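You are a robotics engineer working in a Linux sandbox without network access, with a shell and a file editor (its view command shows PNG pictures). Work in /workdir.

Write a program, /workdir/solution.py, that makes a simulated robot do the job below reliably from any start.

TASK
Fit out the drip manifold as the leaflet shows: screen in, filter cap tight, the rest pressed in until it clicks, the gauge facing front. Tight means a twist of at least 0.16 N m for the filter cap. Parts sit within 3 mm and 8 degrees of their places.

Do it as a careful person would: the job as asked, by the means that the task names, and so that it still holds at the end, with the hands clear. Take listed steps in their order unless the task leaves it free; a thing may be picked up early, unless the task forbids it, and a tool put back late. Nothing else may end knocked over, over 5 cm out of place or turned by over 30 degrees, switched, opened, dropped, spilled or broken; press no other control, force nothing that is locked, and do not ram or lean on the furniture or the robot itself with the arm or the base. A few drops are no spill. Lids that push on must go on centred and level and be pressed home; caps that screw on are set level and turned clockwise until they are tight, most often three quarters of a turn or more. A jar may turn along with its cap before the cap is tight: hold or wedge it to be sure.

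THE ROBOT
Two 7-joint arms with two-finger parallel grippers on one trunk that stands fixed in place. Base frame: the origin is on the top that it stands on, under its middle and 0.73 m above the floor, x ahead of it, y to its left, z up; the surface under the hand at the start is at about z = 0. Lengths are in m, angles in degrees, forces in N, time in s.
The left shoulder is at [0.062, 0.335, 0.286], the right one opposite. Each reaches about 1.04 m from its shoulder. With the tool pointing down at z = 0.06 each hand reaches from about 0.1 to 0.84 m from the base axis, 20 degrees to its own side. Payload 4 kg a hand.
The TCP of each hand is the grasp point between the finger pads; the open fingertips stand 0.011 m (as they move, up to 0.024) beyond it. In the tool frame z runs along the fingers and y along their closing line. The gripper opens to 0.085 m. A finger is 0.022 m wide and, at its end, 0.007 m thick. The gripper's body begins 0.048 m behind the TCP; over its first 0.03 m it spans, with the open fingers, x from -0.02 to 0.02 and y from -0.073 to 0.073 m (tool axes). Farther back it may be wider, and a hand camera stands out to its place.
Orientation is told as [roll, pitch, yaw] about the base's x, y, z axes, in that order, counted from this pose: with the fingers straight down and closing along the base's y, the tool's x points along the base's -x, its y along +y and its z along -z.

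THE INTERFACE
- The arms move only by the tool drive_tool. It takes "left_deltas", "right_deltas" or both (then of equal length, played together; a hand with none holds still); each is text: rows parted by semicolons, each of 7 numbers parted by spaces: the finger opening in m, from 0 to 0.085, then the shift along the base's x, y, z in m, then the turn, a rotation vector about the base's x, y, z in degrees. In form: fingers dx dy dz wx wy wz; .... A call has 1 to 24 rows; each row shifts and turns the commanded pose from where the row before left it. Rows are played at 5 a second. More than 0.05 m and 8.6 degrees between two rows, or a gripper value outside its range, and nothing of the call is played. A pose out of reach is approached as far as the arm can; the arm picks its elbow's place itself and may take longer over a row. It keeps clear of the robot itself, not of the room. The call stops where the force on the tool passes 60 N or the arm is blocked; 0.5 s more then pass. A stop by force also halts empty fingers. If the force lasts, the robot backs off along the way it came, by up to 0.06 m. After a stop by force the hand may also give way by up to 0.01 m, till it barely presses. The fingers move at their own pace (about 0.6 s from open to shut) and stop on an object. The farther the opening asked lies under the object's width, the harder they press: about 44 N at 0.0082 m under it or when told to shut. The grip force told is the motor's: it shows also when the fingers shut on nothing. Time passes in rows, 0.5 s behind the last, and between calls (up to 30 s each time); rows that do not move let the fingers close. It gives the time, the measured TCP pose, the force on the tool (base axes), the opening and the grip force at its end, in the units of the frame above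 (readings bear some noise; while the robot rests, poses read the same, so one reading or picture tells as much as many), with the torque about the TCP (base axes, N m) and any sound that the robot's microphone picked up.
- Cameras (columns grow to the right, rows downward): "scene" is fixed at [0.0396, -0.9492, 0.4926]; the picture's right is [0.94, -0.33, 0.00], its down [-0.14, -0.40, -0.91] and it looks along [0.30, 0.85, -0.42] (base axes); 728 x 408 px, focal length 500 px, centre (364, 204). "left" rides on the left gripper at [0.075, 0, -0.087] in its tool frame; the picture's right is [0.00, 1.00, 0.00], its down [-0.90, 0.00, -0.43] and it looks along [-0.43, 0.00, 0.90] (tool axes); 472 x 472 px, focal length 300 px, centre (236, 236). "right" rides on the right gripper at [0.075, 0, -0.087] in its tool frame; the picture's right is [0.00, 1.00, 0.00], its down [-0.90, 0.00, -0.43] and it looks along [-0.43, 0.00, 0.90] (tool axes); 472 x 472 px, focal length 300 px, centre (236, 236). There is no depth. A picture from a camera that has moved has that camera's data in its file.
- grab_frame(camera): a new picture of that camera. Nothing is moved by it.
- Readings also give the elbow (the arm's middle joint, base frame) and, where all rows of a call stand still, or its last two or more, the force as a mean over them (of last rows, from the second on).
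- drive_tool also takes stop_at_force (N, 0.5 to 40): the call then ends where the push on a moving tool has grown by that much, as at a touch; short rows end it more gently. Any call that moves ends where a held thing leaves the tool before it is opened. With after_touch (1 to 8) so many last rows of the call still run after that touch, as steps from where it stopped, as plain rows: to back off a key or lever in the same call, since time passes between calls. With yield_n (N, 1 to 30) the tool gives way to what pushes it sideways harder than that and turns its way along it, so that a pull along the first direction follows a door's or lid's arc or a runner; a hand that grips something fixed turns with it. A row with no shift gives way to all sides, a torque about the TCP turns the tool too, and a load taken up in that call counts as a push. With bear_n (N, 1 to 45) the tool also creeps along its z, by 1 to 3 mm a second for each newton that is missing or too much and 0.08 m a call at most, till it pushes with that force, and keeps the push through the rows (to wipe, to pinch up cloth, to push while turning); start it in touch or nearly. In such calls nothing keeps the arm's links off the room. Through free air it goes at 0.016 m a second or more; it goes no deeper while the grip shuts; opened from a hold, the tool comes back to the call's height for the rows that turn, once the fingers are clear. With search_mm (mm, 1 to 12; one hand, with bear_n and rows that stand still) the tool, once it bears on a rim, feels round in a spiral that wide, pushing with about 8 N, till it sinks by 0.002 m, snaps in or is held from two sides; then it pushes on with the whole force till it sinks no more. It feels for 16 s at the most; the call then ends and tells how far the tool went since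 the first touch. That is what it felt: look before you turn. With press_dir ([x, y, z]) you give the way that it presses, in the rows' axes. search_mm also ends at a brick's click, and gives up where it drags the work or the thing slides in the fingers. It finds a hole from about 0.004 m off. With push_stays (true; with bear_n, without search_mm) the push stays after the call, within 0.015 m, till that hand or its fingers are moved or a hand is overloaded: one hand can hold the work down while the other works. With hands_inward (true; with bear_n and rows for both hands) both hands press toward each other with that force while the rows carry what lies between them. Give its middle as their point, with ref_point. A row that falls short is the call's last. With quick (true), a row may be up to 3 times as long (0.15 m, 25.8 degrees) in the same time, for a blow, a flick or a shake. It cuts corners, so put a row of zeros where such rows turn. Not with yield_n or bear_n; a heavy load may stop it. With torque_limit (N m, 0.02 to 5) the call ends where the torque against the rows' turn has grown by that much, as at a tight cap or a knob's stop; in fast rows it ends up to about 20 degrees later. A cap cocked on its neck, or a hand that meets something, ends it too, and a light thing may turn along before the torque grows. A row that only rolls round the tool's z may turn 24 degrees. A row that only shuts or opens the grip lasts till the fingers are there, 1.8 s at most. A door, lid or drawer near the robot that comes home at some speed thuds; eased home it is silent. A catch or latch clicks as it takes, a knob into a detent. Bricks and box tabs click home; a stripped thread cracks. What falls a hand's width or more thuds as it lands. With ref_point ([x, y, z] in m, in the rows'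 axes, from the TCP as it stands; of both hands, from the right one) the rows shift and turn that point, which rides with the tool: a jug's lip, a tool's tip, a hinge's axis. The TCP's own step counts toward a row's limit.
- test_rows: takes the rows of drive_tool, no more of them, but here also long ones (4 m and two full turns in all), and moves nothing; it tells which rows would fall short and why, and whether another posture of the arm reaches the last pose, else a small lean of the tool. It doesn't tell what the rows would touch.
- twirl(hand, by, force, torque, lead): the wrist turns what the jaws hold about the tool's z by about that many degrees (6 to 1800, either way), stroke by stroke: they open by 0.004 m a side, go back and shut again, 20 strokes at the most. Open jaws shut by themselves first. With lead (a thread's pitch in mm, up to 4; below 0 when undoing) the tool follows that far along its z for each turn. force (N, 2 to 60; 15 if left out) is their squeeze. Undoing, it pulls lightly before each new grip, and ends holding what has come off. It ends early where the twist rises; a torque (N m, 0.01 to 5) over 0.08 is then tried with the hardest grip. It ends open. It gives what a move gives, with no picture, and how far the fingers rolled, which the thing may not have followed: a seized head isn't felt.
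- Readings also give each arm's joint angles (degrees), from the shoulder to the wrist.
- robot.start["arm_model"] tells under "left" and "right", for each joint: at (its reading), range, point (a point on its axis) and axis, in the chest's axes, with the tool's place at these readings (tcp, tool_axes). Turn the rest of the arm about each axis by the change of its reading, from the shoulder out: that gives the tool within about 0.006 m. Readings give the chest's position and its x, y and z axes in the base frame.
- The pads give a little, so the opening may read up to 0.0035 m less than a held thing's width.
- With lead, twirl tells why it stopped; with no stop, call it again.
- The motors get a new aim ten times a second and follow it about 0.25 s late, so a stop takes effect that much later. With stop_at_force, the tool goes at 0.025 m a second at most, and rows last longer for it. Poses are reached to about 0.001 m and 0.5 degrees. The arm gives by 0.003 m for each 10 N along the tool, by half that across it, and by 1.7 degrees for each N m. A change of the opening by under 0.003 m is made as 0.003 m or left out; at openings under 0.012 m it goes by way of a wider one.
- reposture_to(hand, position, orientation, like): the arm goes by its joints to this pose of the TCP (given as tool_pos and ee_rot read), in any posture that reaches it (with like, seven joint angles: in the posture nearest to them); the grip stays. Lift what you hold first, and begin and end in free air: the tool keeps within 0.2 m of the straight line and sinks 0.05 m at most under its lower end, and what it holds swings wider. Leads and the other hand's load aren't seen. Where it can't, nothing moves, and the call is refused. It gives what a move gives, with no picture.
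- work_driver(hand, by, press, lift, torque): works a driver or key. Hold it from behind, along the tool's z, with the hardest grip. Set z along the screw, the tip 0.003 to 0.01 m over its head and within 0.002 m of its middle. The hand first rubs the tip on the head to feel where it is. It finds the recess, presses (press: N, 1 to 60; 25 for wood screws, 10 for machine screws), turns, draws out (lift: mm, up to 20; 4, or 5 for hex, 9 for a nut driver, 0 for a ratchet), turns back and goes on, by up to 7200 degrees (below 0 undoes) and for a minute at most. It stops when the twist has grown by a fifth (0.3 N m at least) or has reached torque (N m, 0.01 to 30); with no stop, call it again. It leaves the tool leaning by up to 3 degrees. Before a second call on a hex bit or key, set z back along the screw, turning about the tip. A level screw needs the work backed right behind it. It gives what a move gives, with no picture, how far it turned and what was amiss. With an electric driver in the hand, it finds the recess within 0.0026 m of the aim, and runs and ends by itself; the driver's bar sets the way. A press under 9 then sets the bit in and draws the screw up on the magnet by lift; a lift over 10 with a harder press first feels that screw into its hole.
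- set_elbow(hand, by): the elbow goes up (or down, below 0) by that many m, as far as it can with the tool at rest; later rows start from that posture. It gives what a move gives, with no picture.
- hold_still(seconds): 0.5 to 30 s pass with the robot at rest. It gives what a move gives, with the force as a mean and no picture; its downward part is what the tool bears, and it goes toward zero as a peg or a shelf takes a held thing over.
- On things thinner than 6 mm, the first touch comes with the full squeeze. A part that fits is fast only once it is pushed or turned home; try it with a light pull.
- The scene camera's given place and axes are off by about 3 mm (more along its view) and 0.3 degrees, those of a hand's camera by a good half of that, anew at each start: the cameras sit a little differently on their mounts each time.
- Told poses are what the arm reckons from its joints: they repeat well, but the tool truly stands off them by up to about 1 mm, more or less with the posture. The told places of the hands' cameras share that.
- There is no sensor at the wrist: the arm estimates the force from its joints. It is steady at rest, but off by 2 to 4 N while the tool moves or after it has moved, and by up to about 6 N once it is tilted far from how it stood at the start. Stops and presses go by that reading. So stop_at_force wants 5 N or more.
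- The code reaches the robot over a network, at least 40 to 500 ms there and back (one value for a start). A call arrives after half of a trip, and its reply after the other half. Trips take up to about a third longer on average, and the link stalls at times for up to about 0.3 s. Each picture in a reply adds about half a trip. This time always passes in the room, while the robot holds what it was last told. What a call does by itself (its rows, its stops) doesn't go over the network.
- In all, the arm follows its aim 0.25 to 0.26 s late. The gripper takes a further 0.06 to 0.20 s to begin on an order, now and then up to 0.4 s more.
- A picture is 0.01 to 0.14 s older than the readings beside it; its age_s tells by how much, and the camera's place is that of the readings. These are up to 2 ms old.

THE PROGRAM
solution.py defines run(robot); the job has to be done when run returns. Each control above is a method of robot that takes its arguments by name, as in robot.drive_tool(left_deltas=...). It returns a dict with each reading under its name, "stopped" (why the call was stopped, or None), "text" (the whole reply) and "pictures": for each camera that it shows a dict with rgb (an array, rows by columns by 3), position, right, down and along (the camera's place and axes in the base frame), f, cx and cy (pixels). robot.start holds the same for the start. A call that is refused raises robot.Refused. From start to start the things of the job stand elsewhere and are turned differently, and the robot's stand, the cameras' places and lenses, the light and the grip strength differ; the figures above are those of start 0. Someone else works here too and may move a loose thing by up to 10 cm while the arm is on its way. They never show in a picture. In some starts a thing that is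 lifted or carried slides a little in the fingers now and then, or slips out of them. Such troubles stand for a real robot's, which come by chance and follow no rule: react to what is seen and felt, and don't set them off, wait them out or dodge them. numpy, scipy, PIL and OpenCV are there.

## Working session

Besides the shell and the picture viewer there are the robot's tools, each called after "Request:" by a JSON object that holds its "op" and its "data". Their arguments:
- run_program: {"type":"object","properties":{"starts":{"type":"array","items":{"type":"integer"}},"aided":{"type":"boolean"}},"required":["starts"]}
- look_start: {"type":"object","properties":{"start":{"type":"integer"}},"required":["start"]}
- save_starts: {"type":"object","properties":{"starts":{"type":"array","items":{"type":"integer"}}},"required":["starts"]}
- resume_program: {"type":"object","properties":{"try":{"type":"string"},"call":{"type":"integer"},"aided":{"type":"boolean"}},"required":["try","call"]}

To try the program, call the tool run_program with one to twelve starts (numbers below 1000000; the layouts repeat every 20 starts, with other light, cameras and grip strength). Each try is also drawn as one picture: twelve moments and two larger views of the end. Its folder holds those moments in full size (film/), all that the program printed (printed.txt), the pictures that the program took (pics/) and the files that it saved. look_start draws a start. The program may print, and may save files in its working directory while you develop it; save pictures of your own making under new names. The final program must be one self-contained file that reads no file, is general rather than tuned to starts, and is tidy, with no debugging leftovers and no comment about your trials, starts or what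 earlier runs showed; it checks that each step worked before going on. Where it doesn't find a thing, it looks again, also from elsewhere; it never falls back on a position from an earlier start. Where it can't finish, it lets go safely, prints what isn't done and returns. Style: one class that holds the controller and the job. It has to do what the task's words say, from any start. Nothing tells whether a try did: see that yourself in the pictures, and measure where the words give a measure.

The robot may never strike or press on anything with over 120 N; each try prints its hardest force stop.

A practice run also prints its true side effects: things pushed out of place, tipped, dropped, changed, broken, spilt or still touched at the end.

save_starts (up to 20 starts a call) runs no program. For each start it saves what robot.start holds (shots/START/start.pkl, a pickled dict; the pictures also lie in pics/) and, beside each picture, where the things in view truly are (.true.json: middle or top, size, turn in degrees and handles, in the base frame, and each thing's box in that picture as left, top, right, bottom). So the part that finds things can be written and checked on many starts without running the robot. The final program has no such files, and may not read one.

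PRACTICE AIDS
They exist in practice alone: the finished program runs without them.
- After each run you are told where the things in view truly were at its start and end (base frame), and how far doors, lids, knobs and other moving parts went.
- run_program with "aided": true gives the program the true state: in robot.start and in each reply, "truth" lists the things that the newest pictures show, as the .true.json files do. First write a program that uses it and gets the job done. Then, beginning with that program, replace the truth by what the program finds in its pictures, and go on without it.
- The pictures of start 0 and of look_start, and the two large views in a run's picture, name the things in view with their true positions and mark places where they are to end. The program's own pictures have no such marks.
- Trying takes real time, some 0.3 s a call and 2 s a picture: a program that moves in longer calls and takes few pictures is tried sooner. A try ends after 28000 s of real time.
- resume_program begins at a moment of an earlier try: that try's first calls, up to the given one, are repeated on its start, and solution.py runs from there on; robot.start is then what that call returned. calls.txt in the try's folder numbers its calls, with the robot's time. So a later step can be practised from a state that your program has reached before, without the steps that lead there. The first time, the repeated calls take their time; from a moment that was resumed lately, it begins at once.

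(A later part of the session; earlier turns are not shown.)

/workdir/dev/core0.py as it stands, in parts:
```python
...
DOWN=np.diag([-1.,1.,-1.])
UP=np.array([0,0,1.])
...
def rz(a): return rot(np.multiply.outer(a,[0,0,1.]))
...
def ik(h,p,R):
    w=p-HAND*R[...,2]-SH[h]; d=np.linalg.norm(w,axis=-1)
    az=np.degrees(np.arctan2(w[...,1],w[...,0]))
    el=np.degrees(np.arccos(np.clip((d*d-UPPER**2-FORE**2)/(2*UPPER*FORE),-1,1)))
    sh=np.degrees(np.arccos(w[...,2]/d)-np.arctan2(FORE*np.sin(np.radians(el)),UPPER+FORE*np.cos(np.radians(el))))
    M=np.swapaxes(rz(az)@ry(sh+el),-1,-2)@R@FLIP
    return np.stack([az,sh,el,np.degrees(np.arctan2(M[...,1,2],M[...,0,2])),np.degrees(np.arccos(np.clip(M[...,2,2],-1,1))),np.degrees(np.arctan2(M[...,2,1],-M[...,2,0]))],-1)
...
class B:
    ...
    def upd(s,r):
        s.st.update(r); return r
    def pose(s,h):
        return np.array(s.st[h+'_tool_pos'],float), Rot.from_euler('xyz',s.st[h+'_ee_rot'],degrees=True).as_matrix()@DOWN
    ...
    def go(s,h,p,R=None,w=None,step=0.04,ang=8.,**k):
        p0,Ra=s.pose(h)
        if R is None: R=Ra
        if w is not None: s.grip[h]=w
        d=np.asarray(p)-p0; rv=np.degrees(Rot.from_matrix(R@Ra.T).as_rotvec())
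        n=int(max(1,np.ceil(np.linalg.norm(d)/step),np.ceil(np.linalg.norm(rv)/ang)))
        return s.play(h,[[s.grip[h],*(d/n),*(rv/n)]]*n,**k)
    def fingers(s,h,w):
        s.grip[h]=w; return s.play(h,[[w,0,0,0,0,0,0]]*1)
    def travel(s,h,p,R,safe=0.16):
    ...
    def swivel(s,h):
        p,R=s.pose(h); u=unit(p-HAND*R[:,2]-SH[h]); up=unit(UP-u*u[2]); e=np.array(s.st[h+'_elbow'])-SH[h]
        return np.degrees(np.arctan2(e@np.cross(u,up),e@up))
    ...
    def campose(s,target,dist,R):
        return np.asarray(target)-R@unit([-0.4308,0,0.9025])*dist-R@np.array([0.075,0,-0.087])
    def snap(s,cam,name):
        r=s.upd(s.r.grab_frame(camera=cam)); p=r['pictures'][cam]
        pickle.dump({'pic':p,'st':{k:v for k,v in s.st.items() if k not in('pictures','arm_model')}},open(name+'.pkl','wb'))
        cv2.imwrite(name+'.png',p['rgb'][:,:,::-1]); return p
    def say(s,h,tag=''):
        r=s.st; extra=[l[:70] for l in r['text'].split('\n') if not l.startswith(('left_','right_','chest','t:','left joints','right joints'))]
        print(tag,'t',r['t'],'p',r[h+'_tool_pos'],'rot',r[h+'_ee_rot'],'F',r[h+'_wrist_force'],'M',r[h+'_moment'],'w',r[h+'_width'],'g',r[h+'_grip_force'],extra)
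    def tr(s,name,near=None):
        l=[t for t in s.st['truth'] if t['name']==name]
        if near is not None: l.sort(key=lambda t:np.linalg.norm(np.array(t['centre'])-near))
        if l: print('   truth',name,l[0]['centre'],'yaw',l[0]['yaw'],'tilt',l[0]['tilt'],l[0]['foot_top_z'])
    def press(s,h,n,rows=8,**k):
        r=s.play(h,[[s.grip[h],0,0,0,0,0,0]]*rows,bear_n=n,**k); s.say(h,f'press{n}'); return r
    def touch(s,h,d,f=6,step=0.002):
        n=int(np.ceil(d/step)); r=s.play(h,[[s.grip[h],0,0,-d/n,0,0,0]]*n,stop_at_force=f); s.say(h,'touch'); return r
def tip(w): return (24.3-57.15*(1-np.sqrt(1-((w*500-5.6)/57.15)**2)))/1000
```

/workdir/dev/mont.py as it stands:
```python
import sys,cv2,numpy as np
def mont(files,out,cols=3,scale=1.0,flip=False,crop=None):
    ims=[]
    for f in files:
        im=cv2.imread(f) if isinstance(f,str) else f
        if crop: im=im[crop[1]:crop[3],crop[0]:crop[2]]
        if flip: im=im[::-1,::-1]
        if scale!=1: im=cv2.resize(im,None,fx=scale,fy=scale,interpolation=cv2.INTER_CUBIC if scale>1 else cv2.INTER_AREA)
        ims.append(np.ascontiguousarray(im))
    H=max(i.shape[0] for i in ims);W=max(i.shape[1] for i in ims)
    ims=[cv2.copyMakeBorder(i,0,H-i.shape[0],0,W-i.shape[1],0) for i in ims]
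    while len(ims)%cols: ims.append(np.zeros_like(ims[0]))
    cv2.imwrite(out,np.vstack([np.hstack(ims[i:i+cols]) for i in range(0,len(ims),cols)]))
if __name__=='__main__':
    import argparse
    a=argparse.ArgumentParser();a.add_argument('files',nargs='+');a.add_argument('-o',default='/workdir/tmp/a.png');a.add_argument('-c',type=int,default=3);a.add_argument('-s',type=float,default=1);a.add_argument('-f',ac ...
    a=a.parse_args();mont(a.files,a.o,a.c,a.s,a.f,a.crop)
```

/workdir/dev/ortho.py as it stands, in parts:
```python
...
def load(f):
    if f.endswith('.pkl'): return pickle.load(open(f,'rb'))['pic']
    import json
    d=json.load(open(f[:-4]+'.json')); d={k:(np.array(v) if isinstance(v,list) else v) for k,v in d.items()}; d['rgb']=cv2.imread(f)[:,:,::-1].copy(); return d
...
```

View /workdir/tmp/a.png

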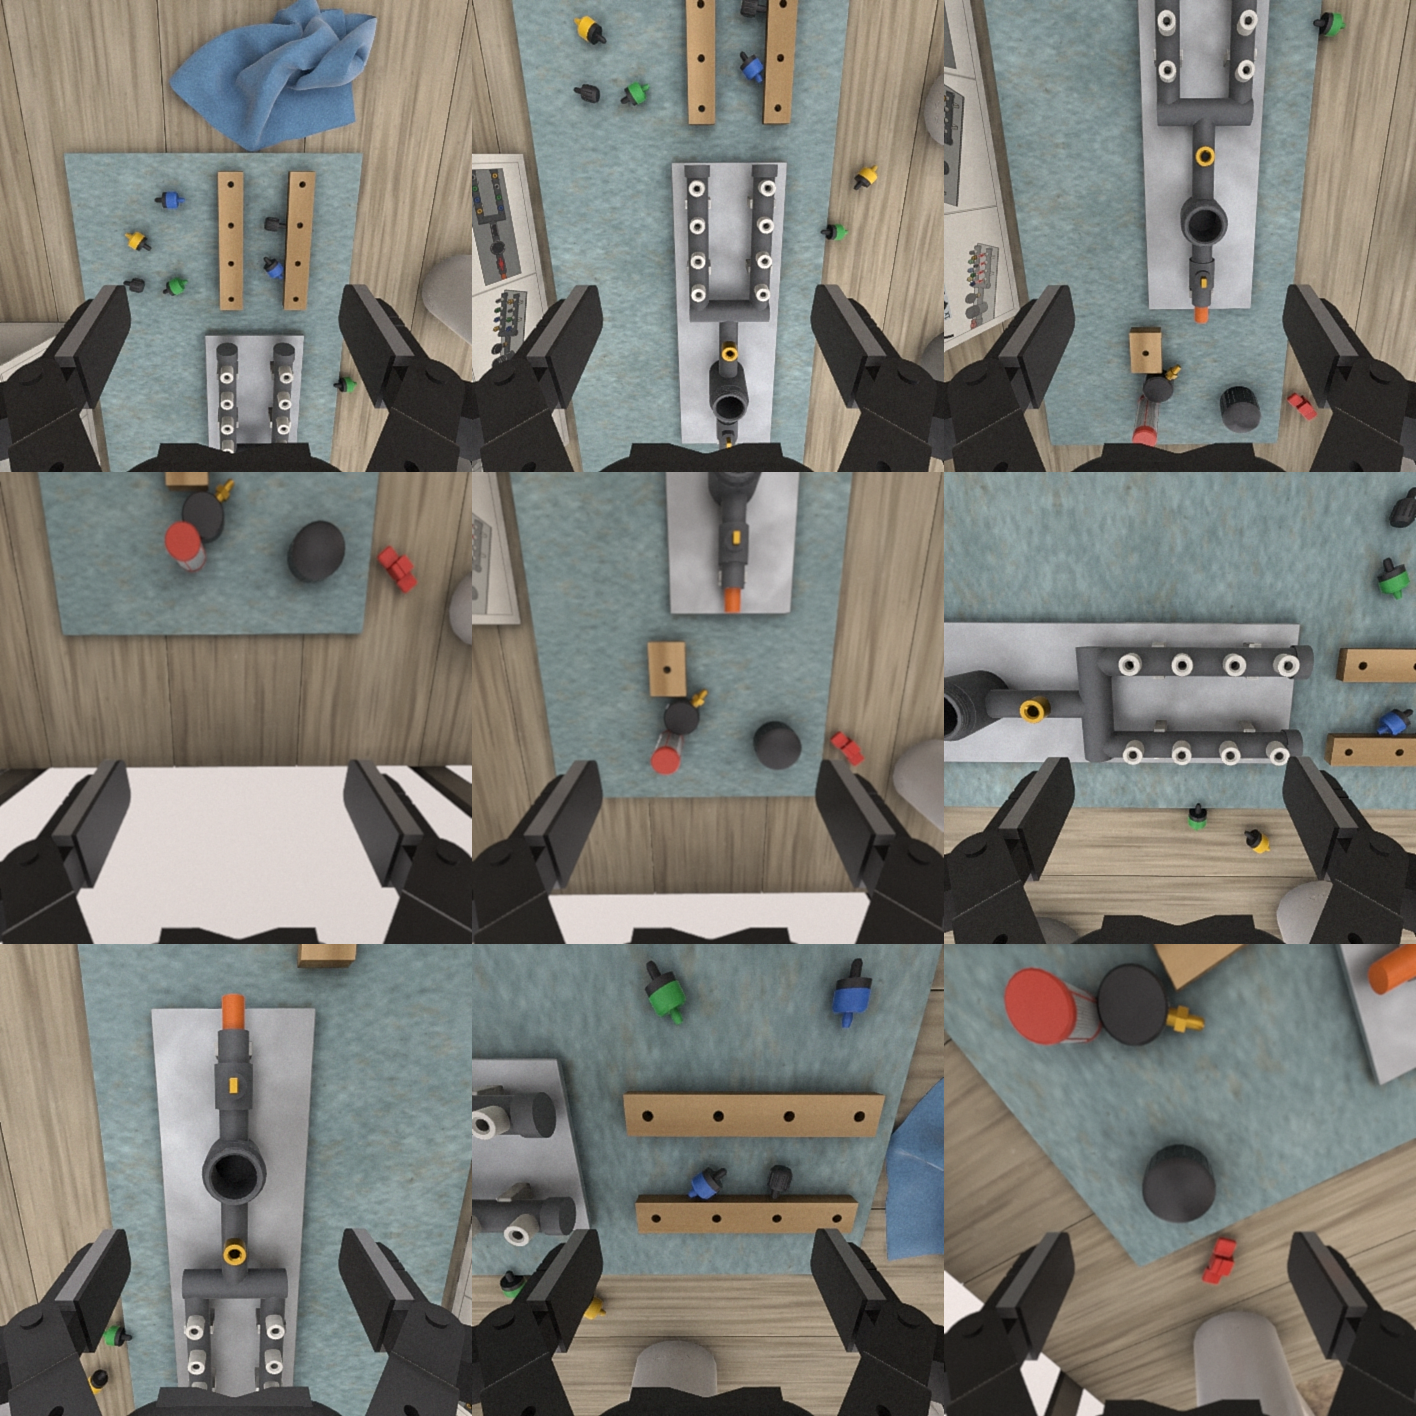

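```bash
cd /workdir; python3 dev/mont.py runs/012_start{100,101,103,111,112,113,117}/{s_right0,s_left1}.png runs/012_start{103,112}/s_right1.png -c 4 -s 0.8
```

```text
(no output)
```

View /workdir/tmp/a.png

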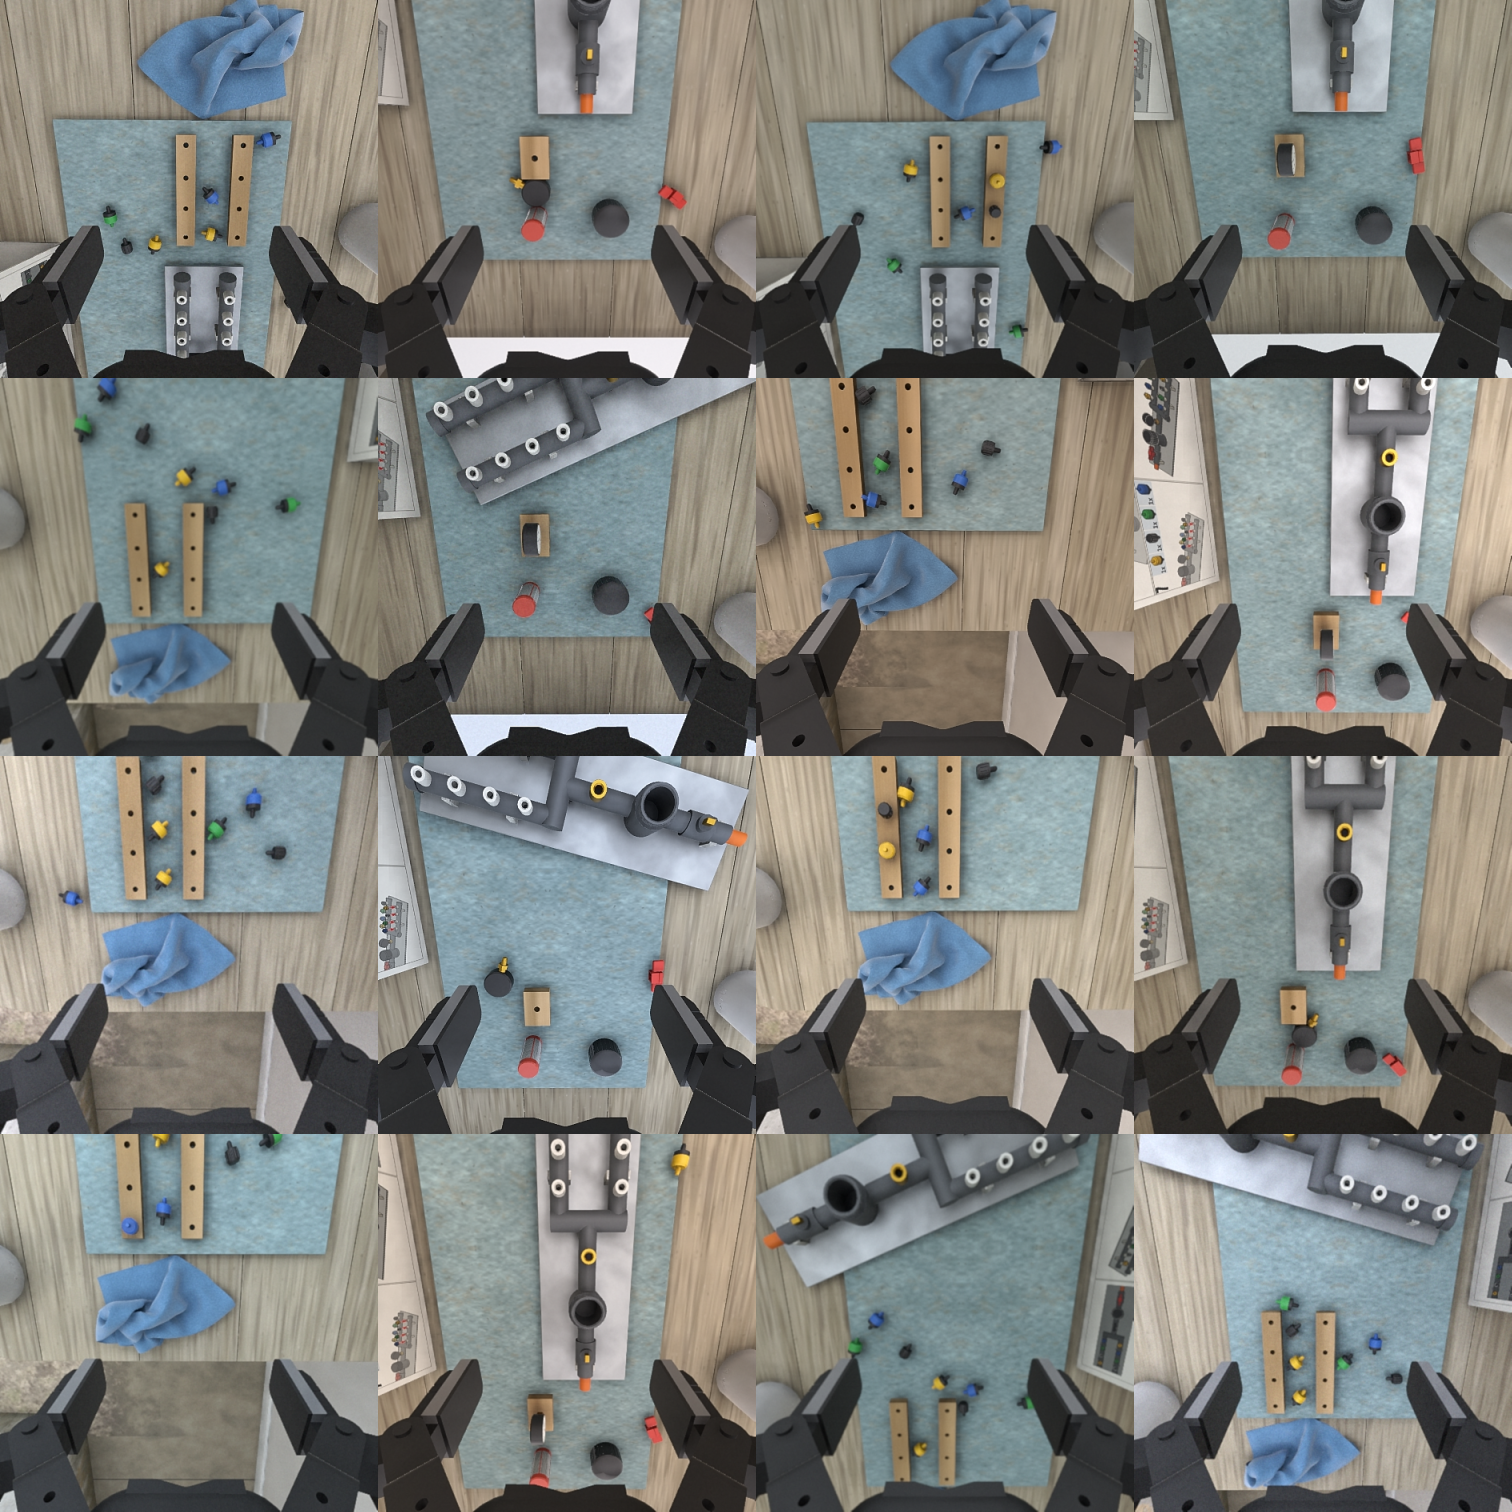

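```bash
cd /workdir; cat tmp/lst.py; python3 - <<'E'
import pickle,glob
st=pickle.load(open('runs/012_start100/s_right1.pkl','rb'))['st']
for t in st['truth']: print(t)
E
python3 tmp/lst.py 2>/dev/null | head -150 | cut -c1-400
```

```text
import json,pickle,sys
for i in range(20):
    th={}
    for c in ['scene','left','right']:
        for t in json.load(open(f'shots/{i}/pics/000_{c}.true.json'))['things']:
            th[(t['name'],tuple(t.get('centre',())))]=t
    s=pickle.load(open(f'shots/{i}/start.pkl','rb'))
    print('---',i,'L',s['left_tool_pos'],s['left_ee_rot'],'R',s['right_tool_pos'],s['right_ee_rot'],'chest',s['chest position'],'f',s['pictures']['left']['f'],s['pictures']['right']['f'])
    out=[]
    for k,t in th.items():
        n=t['name'].replace('dripper','d').replace('manifold ','').replace('black ','').replace('filter ','').replace('pressure ','').replace('valve ','')
        c=t['centre']
        out.append(f"{n}({c[0]*1000:.0f},{c[1]*1000:.0f},{c[2]*1000:.0f} y{t.get('yaw',0):.0f} t{t.get('tilt')})")
    print(' '.join(out))
{'name': 'drip manifold', 'centre': [0.325, -0.07, 0.043], 'size': [0.4, 0.13, 0.068], 'yaw': -90.0, 'tilt': 0, 'foot_top_z': [0.009, 0.077]}
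{'name': 'filter screen', 'centre': [0.395, 0.28, 0.04], 'size': [0.03, 0.03, 0.062], 'yaw': -90.0, 'tilt': 0, 'foot_top_z': [0.009, 0.071]}
{'name': 'filter cap', 'centre': [0.285, 0.28, 0.025], 'size': [0.052, 0.052, 0.032], 'yaw': -90.0, 'tilt': 0, 'foot_top_z': [0.009, 0.041]}
{'name': 'valve handle', 'centre': [0.187, 0.251, 0.009], 'size': [0.052, 0.015, 0.02], 'yaw': 144.0, 'tilt': 90, 'foot_top_z': [-0.003, 0.021]}
{'name': 'pressure gauge', 'centre': [0.405, 0.236, 0.018], 'size': [0.042, 0.018, 0.064], 'yaw': -118.0, 'tilt': 90, 'foot_top_z': [0.009, 0.027]}
{'name': 'blue dripper', 'centre': [0.318, -0.391, 0.019], 'size': [0.019, 0.019, 0.034], 'yaw': -40.0, 'tilt': 90, 'foot_top_z': [0.009, 0.028]}
{'name': 'green dripper', 'centre': [0.188, -0.249, 0.009], 'size': [0.019, 0.019, 0.034], 'yaw': -139.0, 'tilt': 90, 'foot_top_z': [-0.004, 0.023]}
{'name': 'black stopper', 'centre': [0.45, -0.308, 0.017], 'size': [0.016, 0.016, 0.025], 'yaw': 8.0, 'tilt': 90, 'foot_top_z': [0.009, 0.025]}
{'name': 'yellow dripper', 'centre': [0.314, -0.328, 0.019], 'size': [0.019, 0.019, 0.034], 'yaw': 179.0, 'tilt': 90, 'foot_top_z': [0.009, 0.028]}
{'name': 'yellow dripper', 'centre': [0.404, -0.309, 0.019], 'size': [0.019, 0.019, 0.034], 'yaw': 64.0, 'tilt': 90, 'foot_top_z': [0.009, 0.028]}
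{'name': 'blue dripper', 'centre': [0.239, -0.474, 0.019], 'size': [0.019, 0.019, 0.034], 'yaw': -146.0, 'tilt': 90, 'foot_top_z': [0.009, 0.028]}
{'name': 'green dripper', 'centre': [0.471, -0.357, 0.019], 'size': [0.019, 0.019, 0.034], 'yaw': -78.0, 'tilt': 90, 'foot_top_z': [0.009, 0.028]}
{'name': 'black stopper', 'centre': [0.168, -0.196, 0.008], 'size': [0.016, 0.016, 0.025], 'yaw': 132.0, 'tilt': 90, 'foot_top_z': [-0.002, 0.018]}
{'name': 'manifold work board', 'centre': [0.375, -0.07, 0.012], 'size': [0.86, 0.34, 0.024], 'yaw': -90.0, 'tilt': 0, 'foot_top_z': [0.0, 0.024]}
{'name': 'manifold leaflet', 'centre': [0.654, -0.094, 0.138], 'size': [0.42, 0.174, 0.275], 'yaw': -91.0, 'tilt': 0, 'foot_top_z': [0.0, 0.275]}
{'name': 'blue cloth', 'centre': [0.289, -0.589, 0.017], 'corners': [[0.421, -0.577, 0.003], [0.343, -0.508, 0.004], [0.214, -0.534, 0.001], [0.22, -0.633, 0.015]], 'top_z': 0.062, 'own_corners': [[0.275, -0.584, 0.001], [0.342, -0.605, 0.001], [0.406, -0.556, 0.001], [0.214, -0.534, 0.001]], 'lies_open': 0.28}
--- 0 L [0.5431, -0.0009, 0.2821] [0.0, 0.0, -0.1] R [0.5045, -0.4987, 0.2617] [0.0, 0.0, 0.0] chest [-0.0001, -0.0001, 0.2858] f 300.4 300.4
drip manifold(325,-70,43 y-90 t0) screen(395,280,40 y-90 t0) cap(285,280,25 y-90 t0) handle(187,251,9 y144 t90) gauge(405,236,18 y-118 t90) blue d(318,-391,19 y-40 t90) green d(188,-249,9 y-139 t90) stopper(450,-308,17 y8 t90) yellow d(314,-328,19 y179 t90) yellow d(404,-309,19 y64 t90) blue d(239,-474,19 y-146 t90) green d(471,-357,19 y-78 t90) stopper(168,-196,8 y132 t90) leaflet(654,-94,138 y-9
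--- 1 L [0.4531, -0.0759, 0.3713] [0.0, -0.1, -0.1] R [0.3719, -0.5556, 0.3662] [0.0, 0.0, 0.0] chest [-0.0, -0.0001, 0.2858] f 300.4 300.4
drip manifold(325,-70,43 y-90 t0) screen(408,296,40 y149 t0) cap(271,296,25 y96 t0) handle(214,191,17 y-77 t90) gauge(395,190,45 y-90 t0) blue d(319,-365,19 y-65 t90) green d(219,-142,18 y103 t90) stopper(485,-352,17 y-29 t90) yellow d(275,-419,30 y-90 t0) yellow d(398,-431,18 y-15 t90) blue d(195,-463,10 y94 t99) green d(431,-274,18 y41 t90) stopper(275,-372,26 y-90 t0) leaflet(648,-70,138 y-90 t
--- 2 L [0.4561, 0.0569, 0.3706] [0.0, 0.0, -0.1] R [0.3658, -0.2784, 0.3425] [0.0, 0.0, 0.0] chest [-0.0001, -0.0, 0.2857] f 300.4 300.4
drip manifold(325,30,43 y-90 t0) screen(395,380,40 y-90 t0) cap(267,385,25 y12 t0) gauge(395,290,45 y-90 t0) blue d(317,-216,19 y41 t90) green d(187,-58,10 y139 t90) stopper(442,-258,17 y89 t90) yellow d(235,-52,19 y31 t90) yellow d(405,-369,19 y-10 t90) blue d(214,-379,19 y-93 t90) green d(438,-218,19 y16 t90) stopper(314,-292,17 y69 t90) leaflet(648,30,138 y-90 t0) work board(375,30,12 y-90 t0) 
--- 3 L [0.457, 0.0504, 0.372] [0.0, 0.0, 0.0] R [0.4929, -0.3446, 0.289] [-0.2, 0.1, 0.0] chest [-0.0001, 0.0001, 0.2858] f 300.4 300.4
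drip manifold(311,11,41 y23 t1) screen(407,278,40 y149 t0) cap(285,280,25 y-90 t0) handle(206,328,17 y-47 t90) gauge(395,190,45 y-90 t0) blue d(397,-289,19 y34 t90) green d(214,-217,19 y-133 t90) stopper(382,-326,17 y-174 t90) yellow d(307,-406,19 y-157 t90) yellow d(345,-275,19 y86 t90) blue d(249,-174,19 y-156 t90) green d(486,-313,19 y163 t90) stopper(292,-222,17 y147 t90) leaflet(652,-45,138 y
--- 4 L [0.4176, 0.1924, 0.338] [0.0, 0.0, 0.0] R [0.4239, -0.1801, 0.3609] [0.0, -0.1, -0.1] chest [-0.0, -0.0, 0.2856] f 300.4 300.4
drip manifold(275,30,43 y-90 t0) screen(354,360,40 y-100 t0) cap(245,363,25 y-114 t0) handle(169,254,17 y-143 t90) gauge(345,290,45 y-90 t0) blue d(407,-253,19 y55 t90) green d(129,-144,10 y-164 t90) stopper(374,-298,17 y0 t90) yellow d(254,-315,19 y54 t90) yellow d(383,-193,19 y30 t90) blue d(126,-91,10 y-28 t90) green d(364,-363,19 y19 t90) stopper(166,-3,17 y57 t90) leaflet(608,31,138 y-90 t0) 
--- 5 L [0.4569, -0.0491, 0.3712] [0.0, 0.0, -0.1] R [0.392, -0.3763, 0.3251] [0.0, 0.0, -0.1] chest [0.0001, 0.0001, 0.2859] f 300.4 300.4
drip manifold(325,-70,43 y-90 t0) screen(395,280,40 y-90 t0) cap(268,281,25 y127 t0) handle(173,293,8 y133 t90) gauge(373,238,18 y138 t90) blue d(425,-448,19 y-55 t90) green d(196,-187,11 y101 t99) stopper(476,-342,17 y-104 t90) yellow d(166,-251,9 y141 t90) yellow d(465,-398,19 y-166 t90) blue d(304,-365,19 y-93 t90) green d(425,-340,19 y-28 t90) stopper(303,-418,17 y-100 t90) leaflet(648,-70,138
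--- 6 L [0.492, 0.4251, 0.3149] [0.0, 0.0, 0.0] R [0.5361, -0.0875, 0.288] [0.1, 0.0, 0.0] chest [0.0001, 0.0001, 0.2858] f 300.4 300.4
drip manifold(325,130,43 y-90 t0) screen(382,467,40 y-179 t0) cap(285,480,25 y-90 t0) handle(234,341,17 y79 t90) gauge(395,390,45 y-90 t0) blue d(391,-131,18 y45 t90) green d(225,96,18 y70 t90) stopper(414,-190,17 y40 t90) yellow d(179,-12,10 y-176 t90) yellow d(422,-264,19 y168 t90) blue d(228,-55,18 y1 t90) green d(480,-148,18 y37 t90) stopper(229,-2,17 y-36 t90) leaflet(654,123,138 y-90 t0) wor
--- 7 L [0.5357, 0.0887, 0.2815] [0.0, 0.1, 0.2] R [0.493, -0.4146, 0.301] [-0.1, -0.2, -0.1] chest [0.0002, 0.0003, 0.2857] f 300.4 300.4
drip manifold(332,45,41 y5 t1) screen(395,280,40 y-90 t0) cap(285,280,25 y-90 t0) handle(183,264,9 y-16 t90) gauge(395,190,45 y-90 t0) blue d(404,-444,18 y-110 t90) green d(176,-270,10 y103 t90) stopper(414,-398,17 y-130 t90) yellow d(212,-149,18 y93 t90) yellow d(468,-279,18 y-179 t90) blue d(310,-462,18 y154 t90) green d(444,-474,18 y81 t90) stopper(212,-200,17 y146 t90) leaflet(659,-69,138 y-90
--- 8 L [0.4373, 0.1417, 0.3461] [0.0, 0.0, 0.0] R [0.4691, -0.2748, 0.287] [0.0, -0.1, 0.0] chest [-0.0001, 0.0001, 0.2856] f 300.4 300.4
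drip manifold(325,-20,43 y-90 t0) screen(395,330,40 y-90 t0) cap(297,341,25 y-2 t0) handle(214,287,17 y-53 t90) gauge(395,240,45 y-90 t0) blue d(320,-381,19 y-43 t90) green d(178,-167,10 y41 t90) stopper(457,-241,17 y77 t90) yellow d(275,-369,30 y-90 t0) yellow d(419,-229,19 y-16 t90) blue d(275,-416,30 y-90 t0) green d(414,-361,19 y47 t90) stopper(231,-118,17 y-60 t90) leaflet(648,-20,138 y-90 t0
--- 9 L [0.4592, 0.0279, 0.3721] [-0.1, 0.0, 0.0] R [0.4489, -0.4657, 0.3318] [-0.1, -0.1, 0.0] chest [0.0001, -0.0, 0.2857] f 300.4 300.4
drip manifold(321,46,41 y11 t1) screen(415,399,40 y167 t0) cap(285,380,25 y-90 t0) handle(234,298,17 y65 t90) gauge(395,290,45 y-90 t0) blue d(460,-317,19 y117 t90) green d(315,-377,19 y112 t90) stopper(385,-323,17 y116 t90) yellow d(166,-121,9 y176 t90) yellow d(420,-338,19 y153 t90) blue d(304,-311,19 y-178 t90) green d(342,-176,19 y-162 t90) stopper(182,-376,8 y100 t90) leaflet(659,36,138 y-90 
--- 10 L [0.4456, 0.3109, 0.2706] [0.0, -0.1, 0.0] R [0.3748, -0.03, 0.3176] [0.0, 0.0, 0.0] chest [0.0, -0.0001, 0.2859] f 300.4 300.4
drip manifold(275,130,43 y-90 t0) screen(363,503,40 y-163 t0) cap(225,485,25 y-157 t0) handle(178,366,17 y-134 t90) gauge(345,390,45 y-90 t0) blue d(269,-204,18 y-40 t90) green d(157,-60,18 y128 t90) stopper(396,-95,17 y108 t90) yellow d(225,-219,30 y-90 t0) yellow d(392,-165,18 y86 t90) blue d(261,-122,18 y-9 t90) green d(410,-239,18 y110 t90) stopper(167,85,17 y-56 t90) leaflet(598,130,138 y-90 
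--- 11 L [0.4207, 0.1852, 0.3259] [0.0, 0.0, -0.1] R [0.3581, -0.1176, 0.3691] [0.0, 0.0, -0.1] chest [0.0, 0.0001, 0.2856] f 300.4 300.4
drip manifold(275,80,43 y-90 t0) screen(345,430,40 y-90 t0) cap(235,430,25 y-90 t0) gauge(345,340,45 y-90 t0) blue d(370,-284,18 y-24 t90) stopper(411,-242,17 y77 t90) yellow d(166,-329,18 y16 t90) yellow d(271,-142,18 y92 t90) blue d(254,-308,20 y28 t71) green d(267,-259,18 y148 t90) stopper(253,-181,17 y121 t90) leaflet(602,52,138 y-89 t0) work board(325,80,12 y-90 t0)
--- 12 L [0.3618, 0.1031, 0.3464] [0.0, 0.0, 0.0] R [0.4818, -0.252, 0.3387] [0.0, -0.1, -0.1] chest [0.0001, 0.0001, 0.2858] f 300.4 300.4
drip manifold(326,47,41 y-15 t1) screen(405,412,40 y76 t0) handle(210,288,17 y-88 t90) gauge(449,287,18 y163 t90) blue d(431,-210,18 y178 t90) green d(299,-148,18 y-102 t90) stopper(465,-269,17 y-90 t90) yellow d(308,-242,18 y130 t90) yellow d(313,-304,18 y144 t90) blue d(178,-329,10 y162 t90) green d(386,-239,18 y139 t90) stopper(308,-187,17 y129 t90) work board(375,80,12 y-90 t0) leaflet(655,61,
--- 13 L [0.4313, 0.1609, 0.3154] [0.1, -0.1, 0.1] R [0.4267, -0.1712, 0.3315] [0.0, 0.0, -0.1] chest [0.0002, -0.0001, 0.2859] f 300.4 300.4
drip manifold(325,80,43 y-90 t0) screen(395,430,40 y-90 t0) cap(285,430,25 y-90 t0) gauge(373,383,18 y151 t90) blue d(321,-253,18 y-19 t90) green d(177,-111,10 y162 t90) stopper(402,-174,17 y-79 t90) yellow d(275,-269,30 y-90 t0) yellow d(300,-199,18 y-20 t90) blue d(317,-315,18 y-43 t90) green d(431,-125,18 y33 t90) stopper(275,-222,26 y-90 t0) leaflet(652,64,138 y-89 t0) work board(375,80,12 y-9
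--- 14 L [0.5173, 0.2672, 0.2695] [0.0, 0.0, 0.0] R [0.5022, -0.2082, 0.2838] [0.0, -0.1, -0.1] chest [-0.0001, -0.0, 0.2857] f 300.4 300.4
drip manifold(325,80,43 y-90 t0) screen(378,433,40 y-110 t0) handle(192,455,9 y174 t90) gauge(395,340,45 y-90 t0) blue d(447,-276,18 y84 t90) green d(305,-166,18 y-26 t90) stopper(456,-128,17 y43 t90) yellow d(311,-292,18 y1 t90) yellow d(455,-234,18 y15 t90) blue d(226,-69,18 y43 t90) green d(403,-209,18 y-10 t90) stopper(312,-218,17 y90 t90) leaflet(660,95,138 y-90 t0) work board(375,80,12 y-90 
--- 15 L [0.4307, 0.1597, 0.2628] [0.0, 0.0, 0.0] R [0.5044, -0.2017, 0.2768] [0.0, 0.1, 0.0] chest [0.0001, -0.0001, 0.2857] f 300.4 300.4
drip manifold(275,80,43 y-90 t0) screen(345,430,40 y-90 t0) cap(235,430,25 y-90 t0) handle(162,316,17 y38 t90) gauge(345,340,45 y-90 t0) blue d(338,-296,18 y115 t90) green d(162,-72,18 y39 t90) stopper(390,-139,17 y85 t90) yellow d(225,-269,30 y-90 t0) yellow d(341,-195,18 y11 t90) blue d(228,-143,18 y144 t90) green d(414,-176,18 y49 t90) stopper(258,-196,17 y-32 t90) leaflet(602,43,138 y-90 t0) w
--- 16 L [0.4463, 0.1105, 0.2884] [0.0, 0.0, 0.0] R [0.4243, -0.1778, 0.3296] [0.1, -0.1, -0.1] chest [-0.0001, 0.0001, 0.2858] f 300.4 300.4
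drip manifold(325,80,43 y-90 t0) screen(395,430,40 y-90 t0) cap(285,430,25 y-90 t0) handle(215,360,17 y-156 t90) gauge(395,340,45 y-90 t0) blue d(445,-232,19 y56 t90) green d(231,10,19 y-11 t90) stopper(382,-329,17 y-15 t90) yellow d(308,-257,19 y-20 t90) yellow d(327,-312,19 y-26 t90) blue d(275,-316,30 y-90 t0) green d(479,-164,19 y175 t90) stopper(240,-329,17 y-51 t90) leaflet(648,80,138 y-90 t
--- 17 L [0.4731, 0.2673, 0.2752] [0.0, 0.0, 0.0] R [0.4482, -0.1066, 0.2708] [0.0, -0.1, -0.2] chest [-0.0002, -0.0, 0.2859] f 300.4 300.4
drip manifold(325,130,43 y-90 t0) screen(395,480,40 y-90 t0) gauge(395,390,45 y-90 t0) blue d(317,-247,19 y173 t90) green d(275,-125,30 y-90 t0) stopper(404,-178,17 y20 t90) yellow d(209,26,18 y-9 t90) yellow d(317,-157,18 y-23 t90) blue d(275,-266,30 y-90 t0) green d(452,-162,19 y-59 t90) stopper(197,-62,10 y169 t103) leaflet(654,110,138 y-89 t0) work board(375,130,12 y-90 t0) blue cloth(289,-389
--- 18 L [0.4566, 0.0543, 0.3707] [0.1, 0.0, 0.0] R [0.507, -0.4369, 0.3031] [-0.1, 0.0, 0.1] chest [0.0, 0.0, 0.2858] f 300.4 300.4
drip manifold(325,30,43 y-90 t0) screen(407,395,40 y118 t0) cap(285,380,25 y-90 t0) handle(191,261,8 y-101 t90) gauge(395,290,45 y-90 t0) blue d(459,-346,18 y80 t90) green d(294,-195,18 y72 t90) stopper(391,-195,17 y36 t90) yellow d(189,-141,9 y-114 t90) yellow d(428,-277,18 y11 t90) blue d(275,-366,30 y-90 t0) green d(481,-206,18 y134 t90) stopper(315,-343,17 y46 t90) leaflet(658,43,138 y-90 t0) 
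--- 19 L [0.448, 0.1051, 0.2866] [0.0, -0.2, -0.2] R [0.51, -0.3768, 0.3097] [0.0, -0.1, 0.0] chest [0.0001, 0.0001, 0.2856] f 300.4 300.4
drip manifold(325,30,43 y-90 t0) screen(409,396,40 y1 t0) cap(285,380,25 y-90 t0) handle(211,279,17 y-27 t90) gauge(395,290,45 y-90 t0) blue d(451,-295,18 y118 t90) green d(225,-90,18 y105 t90) stopper(426,-221,17 y57 t90) yellow d(274,-271,30 y75 t0) yellow d(399,-353,18 y2 t90) blue d(194,-404,10 y-126 t90) green d(329,-294,19 y-25 t90) stopper(299,-206,17 y-117 t90) leaflet(657,98,138 y-90 t0) 
```

```bash
cd /workdir; cat dev/core0.py > solution.py; cat >> solution.py <<'E'
def run(robot):
    b=B(robot); h='right'
    T=robot.start['truth']; M=[t for t in T if t['name']=='drip manifold'][0]
    b.travel('left',[0.36,0.42,0.25],rz(90.)@DOWN,0.25)
    t0=b.st['t']; b.upd(robot.set_elbow(hand=h,by=0.3)); b.say(h,'elbow'); print('sw',b.swivel(h),b.st[h+'_joint angles'],b.st['t']-t0)
    def do(name,near,u,v,off,beta,rad,ax,seat):
        b.travel(h,b.campose(near,0.23,rz(90.)@DOWN),rz(90.)@DOWN); b.snap(h,'look_'+name[:3])
        t=min([t for t in b.st['truth'] if t['name']==name],key=lambda t:np.linalg.norm(np.array(t['centre'])-near)); print(t)
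        c=np.array(t['centre']); c[2]=0.009+rad; a=rz(t['yaw'])@[0,-1.,0]; s,co=np.sin(np.radians(beta)),np.cos(np.radians(beta))
        z=-co*a-s*UP; x=-s*a+co*UP; R=np.c_[x,np.cross(z,x),z]
        A=c+ax*a-(rad-0.0015)*UP; p=A+0.011*x-tip(2*rad)*z
        b.grip[h]=2*rad+0.012
        b.travel(h,p+0.04*UP,R,0.14); b.go(h,p,R,step=0.012); b.say(h,'at'); b.snap(h,'pre_'+name[:3])
        b.fingers(h,2*rad-0.012); b.say(h,'grip'); p1,R1=b.pose(h)
        b.go(h,p+0.1*UP,R); b.snap(h,'held_'+name[:3]); b.tr(name,p)
        P=np.c_[np.cross(UP,a),UP,a]; G=P.T@R1; g=P.T@(p1-c)
        port=np.array(M['centre'])*[1,1,0]+rz(M['yaw'])@[u,v,0.066]
        best=[]
        for y in range(0,360,90):
            Q=rz(float(y)); q=ik(h,port+seat*UP+Q@g,Q@G)
            if 15<q[2]<140 and 10<q[4]<112 and abs(q[5])<160 and abs(q[3])<160: best.append((abs((Q@G)[1,2])*100+(Q@G)[0,2]*-10,y,q.round()))
        print(best); Q=rz(float(min(best)[1])); p=port+seat*UP+Q@g+off; R=Q@G
        b.travel(h,p+0.016*UP,R,0.15); b.snap(h,'over_'+name[:3]); b.say(h,'over'); b.tr(name,p); print('goal',p.round(4))
        b.touch(h,0.015,6,0.001); b.tr(name,p)
        r=b.press(h,25,2,search_mm=4,press_dir=[0,0,-1]); print(r['text'].split('\n')[-3:]); b.tr(name,p)
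        if 'snap' not in r['text']:
            for n in (32,40):
                r=b.press(h,n,8,press_dir=[0,0,-1]); b.tr(name,p)
                if 'snap' in r['text']: break
        b.snap(h,'in_'+name[:3]); b.fingers(h,2*rad+0.008); p1,R1=b.pose(h); b.go(h,p1-0.03*R1[:,2]+0.02*UP); b.snap(h,'out_'+name[:3]); b.tr(name,p)
    do('green dripper',np.array([0.479,-0.164,0.019]),0.138,0.035,np.zeros(3),45,0.0095,0.003,0.007)
    do('black stopper',np.array([0.382,-0.329,0.017]),0.176,0.035,np.array([0.002,0.002,0]),45,0.008,0.009,0.0025)
E
```

```text
(no output)
```

Request:
{"op": "run_program", "data": {"starts": [16], "aided": true}}

```text
start 16: the program ran to its end; ended at 103 s after 42 calls; force stops 0; side effects: drip leaflet is still touched; picture: runs/013_start16/film.png
truly, at the start (base frame, m): drip manifold middle [0.325, 0.08, 0.043], turned -90.0 degrees; filter screen middle [0.395, 0.43, 0.04], turned -90.0 degrees; filter cap middle [0.285, 0.43, 0.025], turned -90.0 degrees; valve handle middle [0.215, 0.36, 0.017], turned -156.0 degrees; pressure gauge middle [0.395, 0.34, 0.045], turned -90.0 degrees; blue dripper middle [0.445, -0.232, 0.019], turned 56.0 degrees; green dripper middle [0.231, 0.01, 0.019], turned -11.0 degrees; black stopper middle [0.382, -0.329, 0.017], turned -15.0 degrees; yellow dripper middle [0.308, -0.257, 0.019], turned -20.0 degrees; yellow dripper middle [0.327, -0.312, 0.019], turned -26.0 degrees; blue dripper middle [0.275, -0.316, 0.03], turned -90.0 degrees; green dripper middle [0.479, -0.164, 0.019], turned 175.0 degrees; black stopper middle [0.24, -0.329, 0.017], turned -51.0 degrees; manifold leaflet middle [0.648, 0.08, 0.138], turned -90.0 degrees; manifold work board middle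 [0.375, 0.08, 0.012], turned -90.0 degrees; blue cloth middle [0.289, -0.439, 0.017], its own corners [[0.275, -0.434, 0.001], [0.342, -0.455, 0.001], [0.406, -0.406, 0.001], [0.214, -0.384, 0.001]], 28% lying open
truly, at the end (base frame, m): drip manifold middle [0.325, 0.08, 0.043], turned -90.0 degrees; filter screen middle [0.395, 0.43, 0.04], turned -90.0 degrees; filter cap middle [0.285, 0.43, 0.025], turned -90.0 degrees; valve handle middle [0.215, 0.36, 0.017], turned -156.0 degrees; pressure gauge middle [0.395, 0.34, 0.045], turned -90.0 degrees; blue dripper middle [0.422, -0.317, 0.019], turned -28.0 degrees; green dripper middle [0.211, 0.036, 0.018], turned 70.0 degrees; black stopper middle [0.413, -0.285, 0.017], turned -118.0 degrees; yellow dripper middle [0.304, -0.234, 0.018], turned 58.0 degrees; yellow dripper middle [0.327, -0.311, 0.019], turned 45.0 degrees; blue dripper middle [0.275, -0.316, 0.03], turned -90.0 degrees; green dripper middle [0.341, -0.055, 0.027], turned -91.0 degrees; black stopper middle [0.242, -0.33, 0.017], turned -39.0 degrees; manifold work board middle [0.375, 0.08, 0.012], turned -90.0 degrees; manifold leaflet middle [0.652, 0.079, 0.138], turned -89.0 degrees; blue cloth middle [0.289, -0.439, 0.017], its own corners [[0.275, -0.434, 0.001], [0.342, -0.455, 0.001], [0.406, -0.406, 0.001], [0.214, -0.384, 0.001]], 28% lying open
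2 -68] [ -4  14 121   0  44  86] sw -11 err [ 0.1 -0.  -0.1] 0.1
{'name': 'black stopper', 'centre': [0.384, -0.33, 0.017], 'size': [0.016, 0.016, 0.025], 'yaw': -24.0, 'tilt': 90, 'foot_top_z': [0.007, 0.027]}
right t 74.1 q [-54  42 -14 132 -58  40 164] [ -44   29  131   55   55 -156] sw 10 err [-0.2  0.5  0.1] 0.2
at t 75.7 p [0.3754, -0.3491, 0.0396] rot [-0.2, 45.0, -113.9] F [-3.9, -5.7, 11.4] M [0.17, 0.17, 0.24] w 0.0283 g 2.4 []
grip t 77.3 p [0.3769, -0.3467, 0.0358] rot [0.0, 44.9, -114.0] F [1.4, -1.3, 0.9] M [-0.03, 0.16, 0.23] w 0.0032 g 0.1 []
   truth black stopper [0.413, -0.285, 0.017] yaw -118.0 tilt 90 [0.007, 0.027]
[(np.float64(70.8339837724529), 0, array([ 58.,  54.,  82., -22.,  85., -22.])), (np.float64(70.8339837724529), 180, array([ -1.,  38., 135.,  82.,  46.,  10.])), (np.float64(7.083398377245292), 270, array([23., 57., 75., 16., 91., 17.]))]
right t 84.0 q [ 27  56   7  74 -20  94 -14] [24 52 73 17 98 19] sw -4 err [ 0.6  0.3 -0.7] 0.2
over t 84.0 p [0.3814, -0.094, 0.1019] rot [0.1, -44.9, -180.0] F [2.0, 3.1, 0.6] M [-0.29, 0.16, 0.4] w 0.0032 g 0.1 ['taken']
   truth black stopper [0.413, -0.285, 0.017] yaw -118.0 tilt 90 [0.007, 0.027]
goal [ 0.3808 -0.0943  0.0866]
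touch t 88.0 p [0.3813, -0.0941, 0.0868] rot [0.0, -44.9, -180.0] F [1.7, 3.1, 0.0] M [-0.33, 0.18, 0.41] w 0.0032 g 0.1 []
   truth black stopper [0.413, -0.285, 0.017] yaw -118.0 tilt 90 [0.007, 0.027]
press25 t 94.0 p [0.3923, -0.095, 0.0419] rot [0.4, -49.5, -178.9] F [2.2, 0.7, 0.9] M [-0.3, 0.19, 0.28] w 0.0 g 0.0 ['the right tool went since the first touch: [0.0093, -0.001, -0.0433]', 'stopped in row 2 (right hand): it sank and bears again, or is held fro']
['chest position: [-0.0001, 0.0001, 0.2858]', 'chest axes: [[1.0, 0.0, 0.0], [0.0, 1.0, 0.0], [0.0, 0.0, 1.0]]', 'stopped in row 2 (right hand): it sank and bears again, or is held from two sides; the commanded pose is now the measured one']
   truth black stopper [0.412, -0.285, 0.017] yaw -118.0 tilt 90 [0.007, 0.027]
press32 t 96.3 p [0.3929, -0.0944, 0.042] rot [0.0, -49.8, -178.5] F [-0.4, 0.0, 32.1] M [-0.5, 0.49, 0.47] w 0.0 g 30.8 []
   truth black stopper [0.412, -0.285, 0.017] yaw -118.0 tilt 90 [0.007, 0.027]
press40 t 98.6 p [0.3931, -0.0944, 0.0419] rot [0.0, -50.0, -178.5] F [-2.8, -1.3, 40.3] M [-0.54, 0.6, 0.5] w 0.0 g 31.3 []
   truth black stopper [0.413, -0.285, 0.017] yaw -118.0 tilt 90 [0.007, 0.027]
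   truth black stopper [0.413, -0.285, 0.017] yaw -118.0 tilt 90 [0.007, 0.027]
```

```bash
cd /workdir; head -32 runs/013_start16/printed.txt | cut -c1-260; python3 dev/mont.py runs/013_start16/{pre,held,over,in}_gre.png runs/013_start16/{pre,held}_bla.png -c 3 -f
```

```text
left t 3.4 q [-15   4   2 113   0  62 107] [ 17   5 113   0  62 107] sw -1 err [-1.1 -0.4  0. ] 0.3
elbow t 4.9 p [0.4243, -0.1777, 0.3296] rot [0.0, 0.0, 0.0] F [0.7, -0.6, -0.1] M [0.03, 0.09, -0.02] w 0.0852 g 0.0 ['right hand out of reach, approached as far as the arm can: row 1']
sw 10.857493553962582 [-1.7, 14.3, -31.4, 88.1, 7.5, 79.7, 149.7] 1.5000000000000004
right t 14.3 q [ 34  30  23 102 -15  51 -95] [ 19  27 100   0  53 109] sw -11 err [-0.3 -0.1 -0.6] 0.1
{'name': 'green dripper', 'centre': [0.479, -0.164, 0.019], 'size': [0.019, 0.019, 0.034], 'yaw': 175.0, 'tilt': 90, 'foot_top_z': [0.009, 0.028]}
right t 17.1 q [  59   62   35   74    4   79 -130] [ 42  53  73 -29  91 146] sw -29 err [0.5 0.8 0.5] 0.2
at t 18.7 p [0.4796, -0.1525, 0.0355] rot [0.1, 45.0, 85.1] F [-0.6, 0.7, -0.5] M [-0.21, -0.08, 0.07] w 0.0308 g 0.0 []
grip t 20.1 p [0.48, -0.1522, 0.0359] rot [0.0, 45.0, 85.0] F [0.1, 0.9, 0.1] M [-0.24, -0.07, 0.04] w 0.0264 g 40.5 []
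   truth green dripper [0.48, -0.166, 0.12] yaw -19.0 tilt 127 [0.101, 0.14]
[(np.float64(70.71067811865474), 0, array([ 59.,  57.,  74., -21.,  89., -22.])), (np.float64(-7.071067811865451), 90, array([  77.,   38.,  138., -100.,   44.,   -5.])), (np.float64(70.71067811865474), 180, array([  7.,  38., 134.,  89.,  45.,  10.])), (np.fl
right t 30.8 q [ 73  35  -5 138  96  47  11] [ 77  25 136 -84  44 -27] sw 4 err [-0.8 -0.5 -0.7] 0.3
over t 30.8 p [0.3418, -0.0585, 0.1001] rot [-0.3, -45.0, 0.4] F [-0.2, -2.9, 1.1] M [0.1, 0.02, 0.34] w 0.0264 g 40.4 ['taken']
   truth green dripper [0.357, -0.059, 0.086] yaw -141.0 tilt 84 [0.073, 0.098]
goal [ 0.3426 -0.058   0.0848]
touch t 34.5 p [0.3431, -0.0585, 0.0916] rot [-0.2, -45.0, 0.2] F [-0.4, -2.9, 0.9] M [0.21, 0.02, 0.4] w 0.0264 g 40.9 ['stopped in row 13 (right hand): the force on the tool changed by as mu']
   truth green dripper [0.358, -0.059, 0.077] yaw -141.0 tilt 85 [0.064, 0.09]
press25 t 49.6 p [0.3286, -0.0558, 0.0608] rot [0.2, -53.5, -1.5] F [0.0, -2.6, 1.4] M [0.12, 0.06, 0.34] w 0.0185 g 40.5 ['the right tool went since the first touch: [-0.0152, 0.0029, -0.0298]', 'stopped in row 2 (right hand): it sank and bears again, or is h
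['chest position: [-0.0001, 0.0001, 0.2858]', 'chest axes: [[1.0, 0.0, 0.0], [0.0, 1.0, 0.0], [0.0, 0.0, 1.0]]', 'stopped in row 2 (right hand): it sank and bears again, or is held from two sides; the commanded pose is now the measured one']
   truth green dripper [0.335, -0.056, 0.049] yaw -82.0 tilt 50 [0.029, 0.069]
press32 t 51.9 p [0.3285, -0.0557, 0.0605] rot [-0.3, -53.5, -0.8] F [-4.4, -3.4, 35.0] M [-0.55, 0.33, 0.29] w 0.0185 g 39.9 []
   truth green dripper [0.334, -0.056, 0.049] yaw -81.0 tilt 50 [0.029, 0.069]
press40 t 54.1 p [0.3285, -0.0553, 0.0604] rot [0.0, -53.2, -0.8] F [-4.6, -4.8, 38.6] M [0.49, -0.12, 0.55] w 0.0185 g 40.2 []
   truth green dripper [0.334, -0.055, 0.049] yaw -81.0 tilt 50 [0.029, 0.069]
   truth green dripper [0.338, -0.055, 0.028] yaw -91.0 tilt 90 [0.016, 0.04]
right t 66.9 q [ 23  18  34 124 -16  42 -68] [ -4  14 121   0  44  86] sw -11 err [ 0.1 -0.  -0.1] 0.1
{'name': 'black stopper', 'centre': [0.384, -0.33, 0.017], 'size': [0.016, 0.016, 0.025], 'yaw': -24.0, 'tilt': 90, 'foot_top_z': [0.007, 0.027]}
right t 74.1 q [-54  42 -14 132 -58  40 164] [ -44   29  131   55   55 -156] sw 10 err [-0.2  0.5  0.1] 0.2
at t 75.7 p [0.3754, -0.3491, 0.0396] rot [-0.2, 45.0, -113.9] F [-3.9, -5.7, 11.4] M [0.17, 0.17, 0.24] w 0.0283 g 2.4 []
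grip t 77.3 p [0.3769, -0.3467, 0.0358] rot [0.0, 44.9, -114.0] F [1.4, -1.3, 0.9] M [-0.03, 0.16, 0.23] w 0.0032 g 0.1 []
   truth black stopper [0.413, -0.285, 0.017] yaw -118.0 tilt 90 [0.007, 0.027]
[(np.float64(70.8339837724529), 0, array([ 58.,  54.,  82., -22.,  85., -22.])), (np.float64(70.8339837724529), 180, array([ -1.,  38., 135.,  82.,  46.,  10.])), (np.float64(7.083398377245292), 270, array([23., 57., 75., 16., 91., 17.]))]
right t 84.0 q [ 27  56   7  74 -20  94 -14] [24 52 73 17 98 19] sw -4 err [ 0.6  0.3 -0.7] 0.2
```

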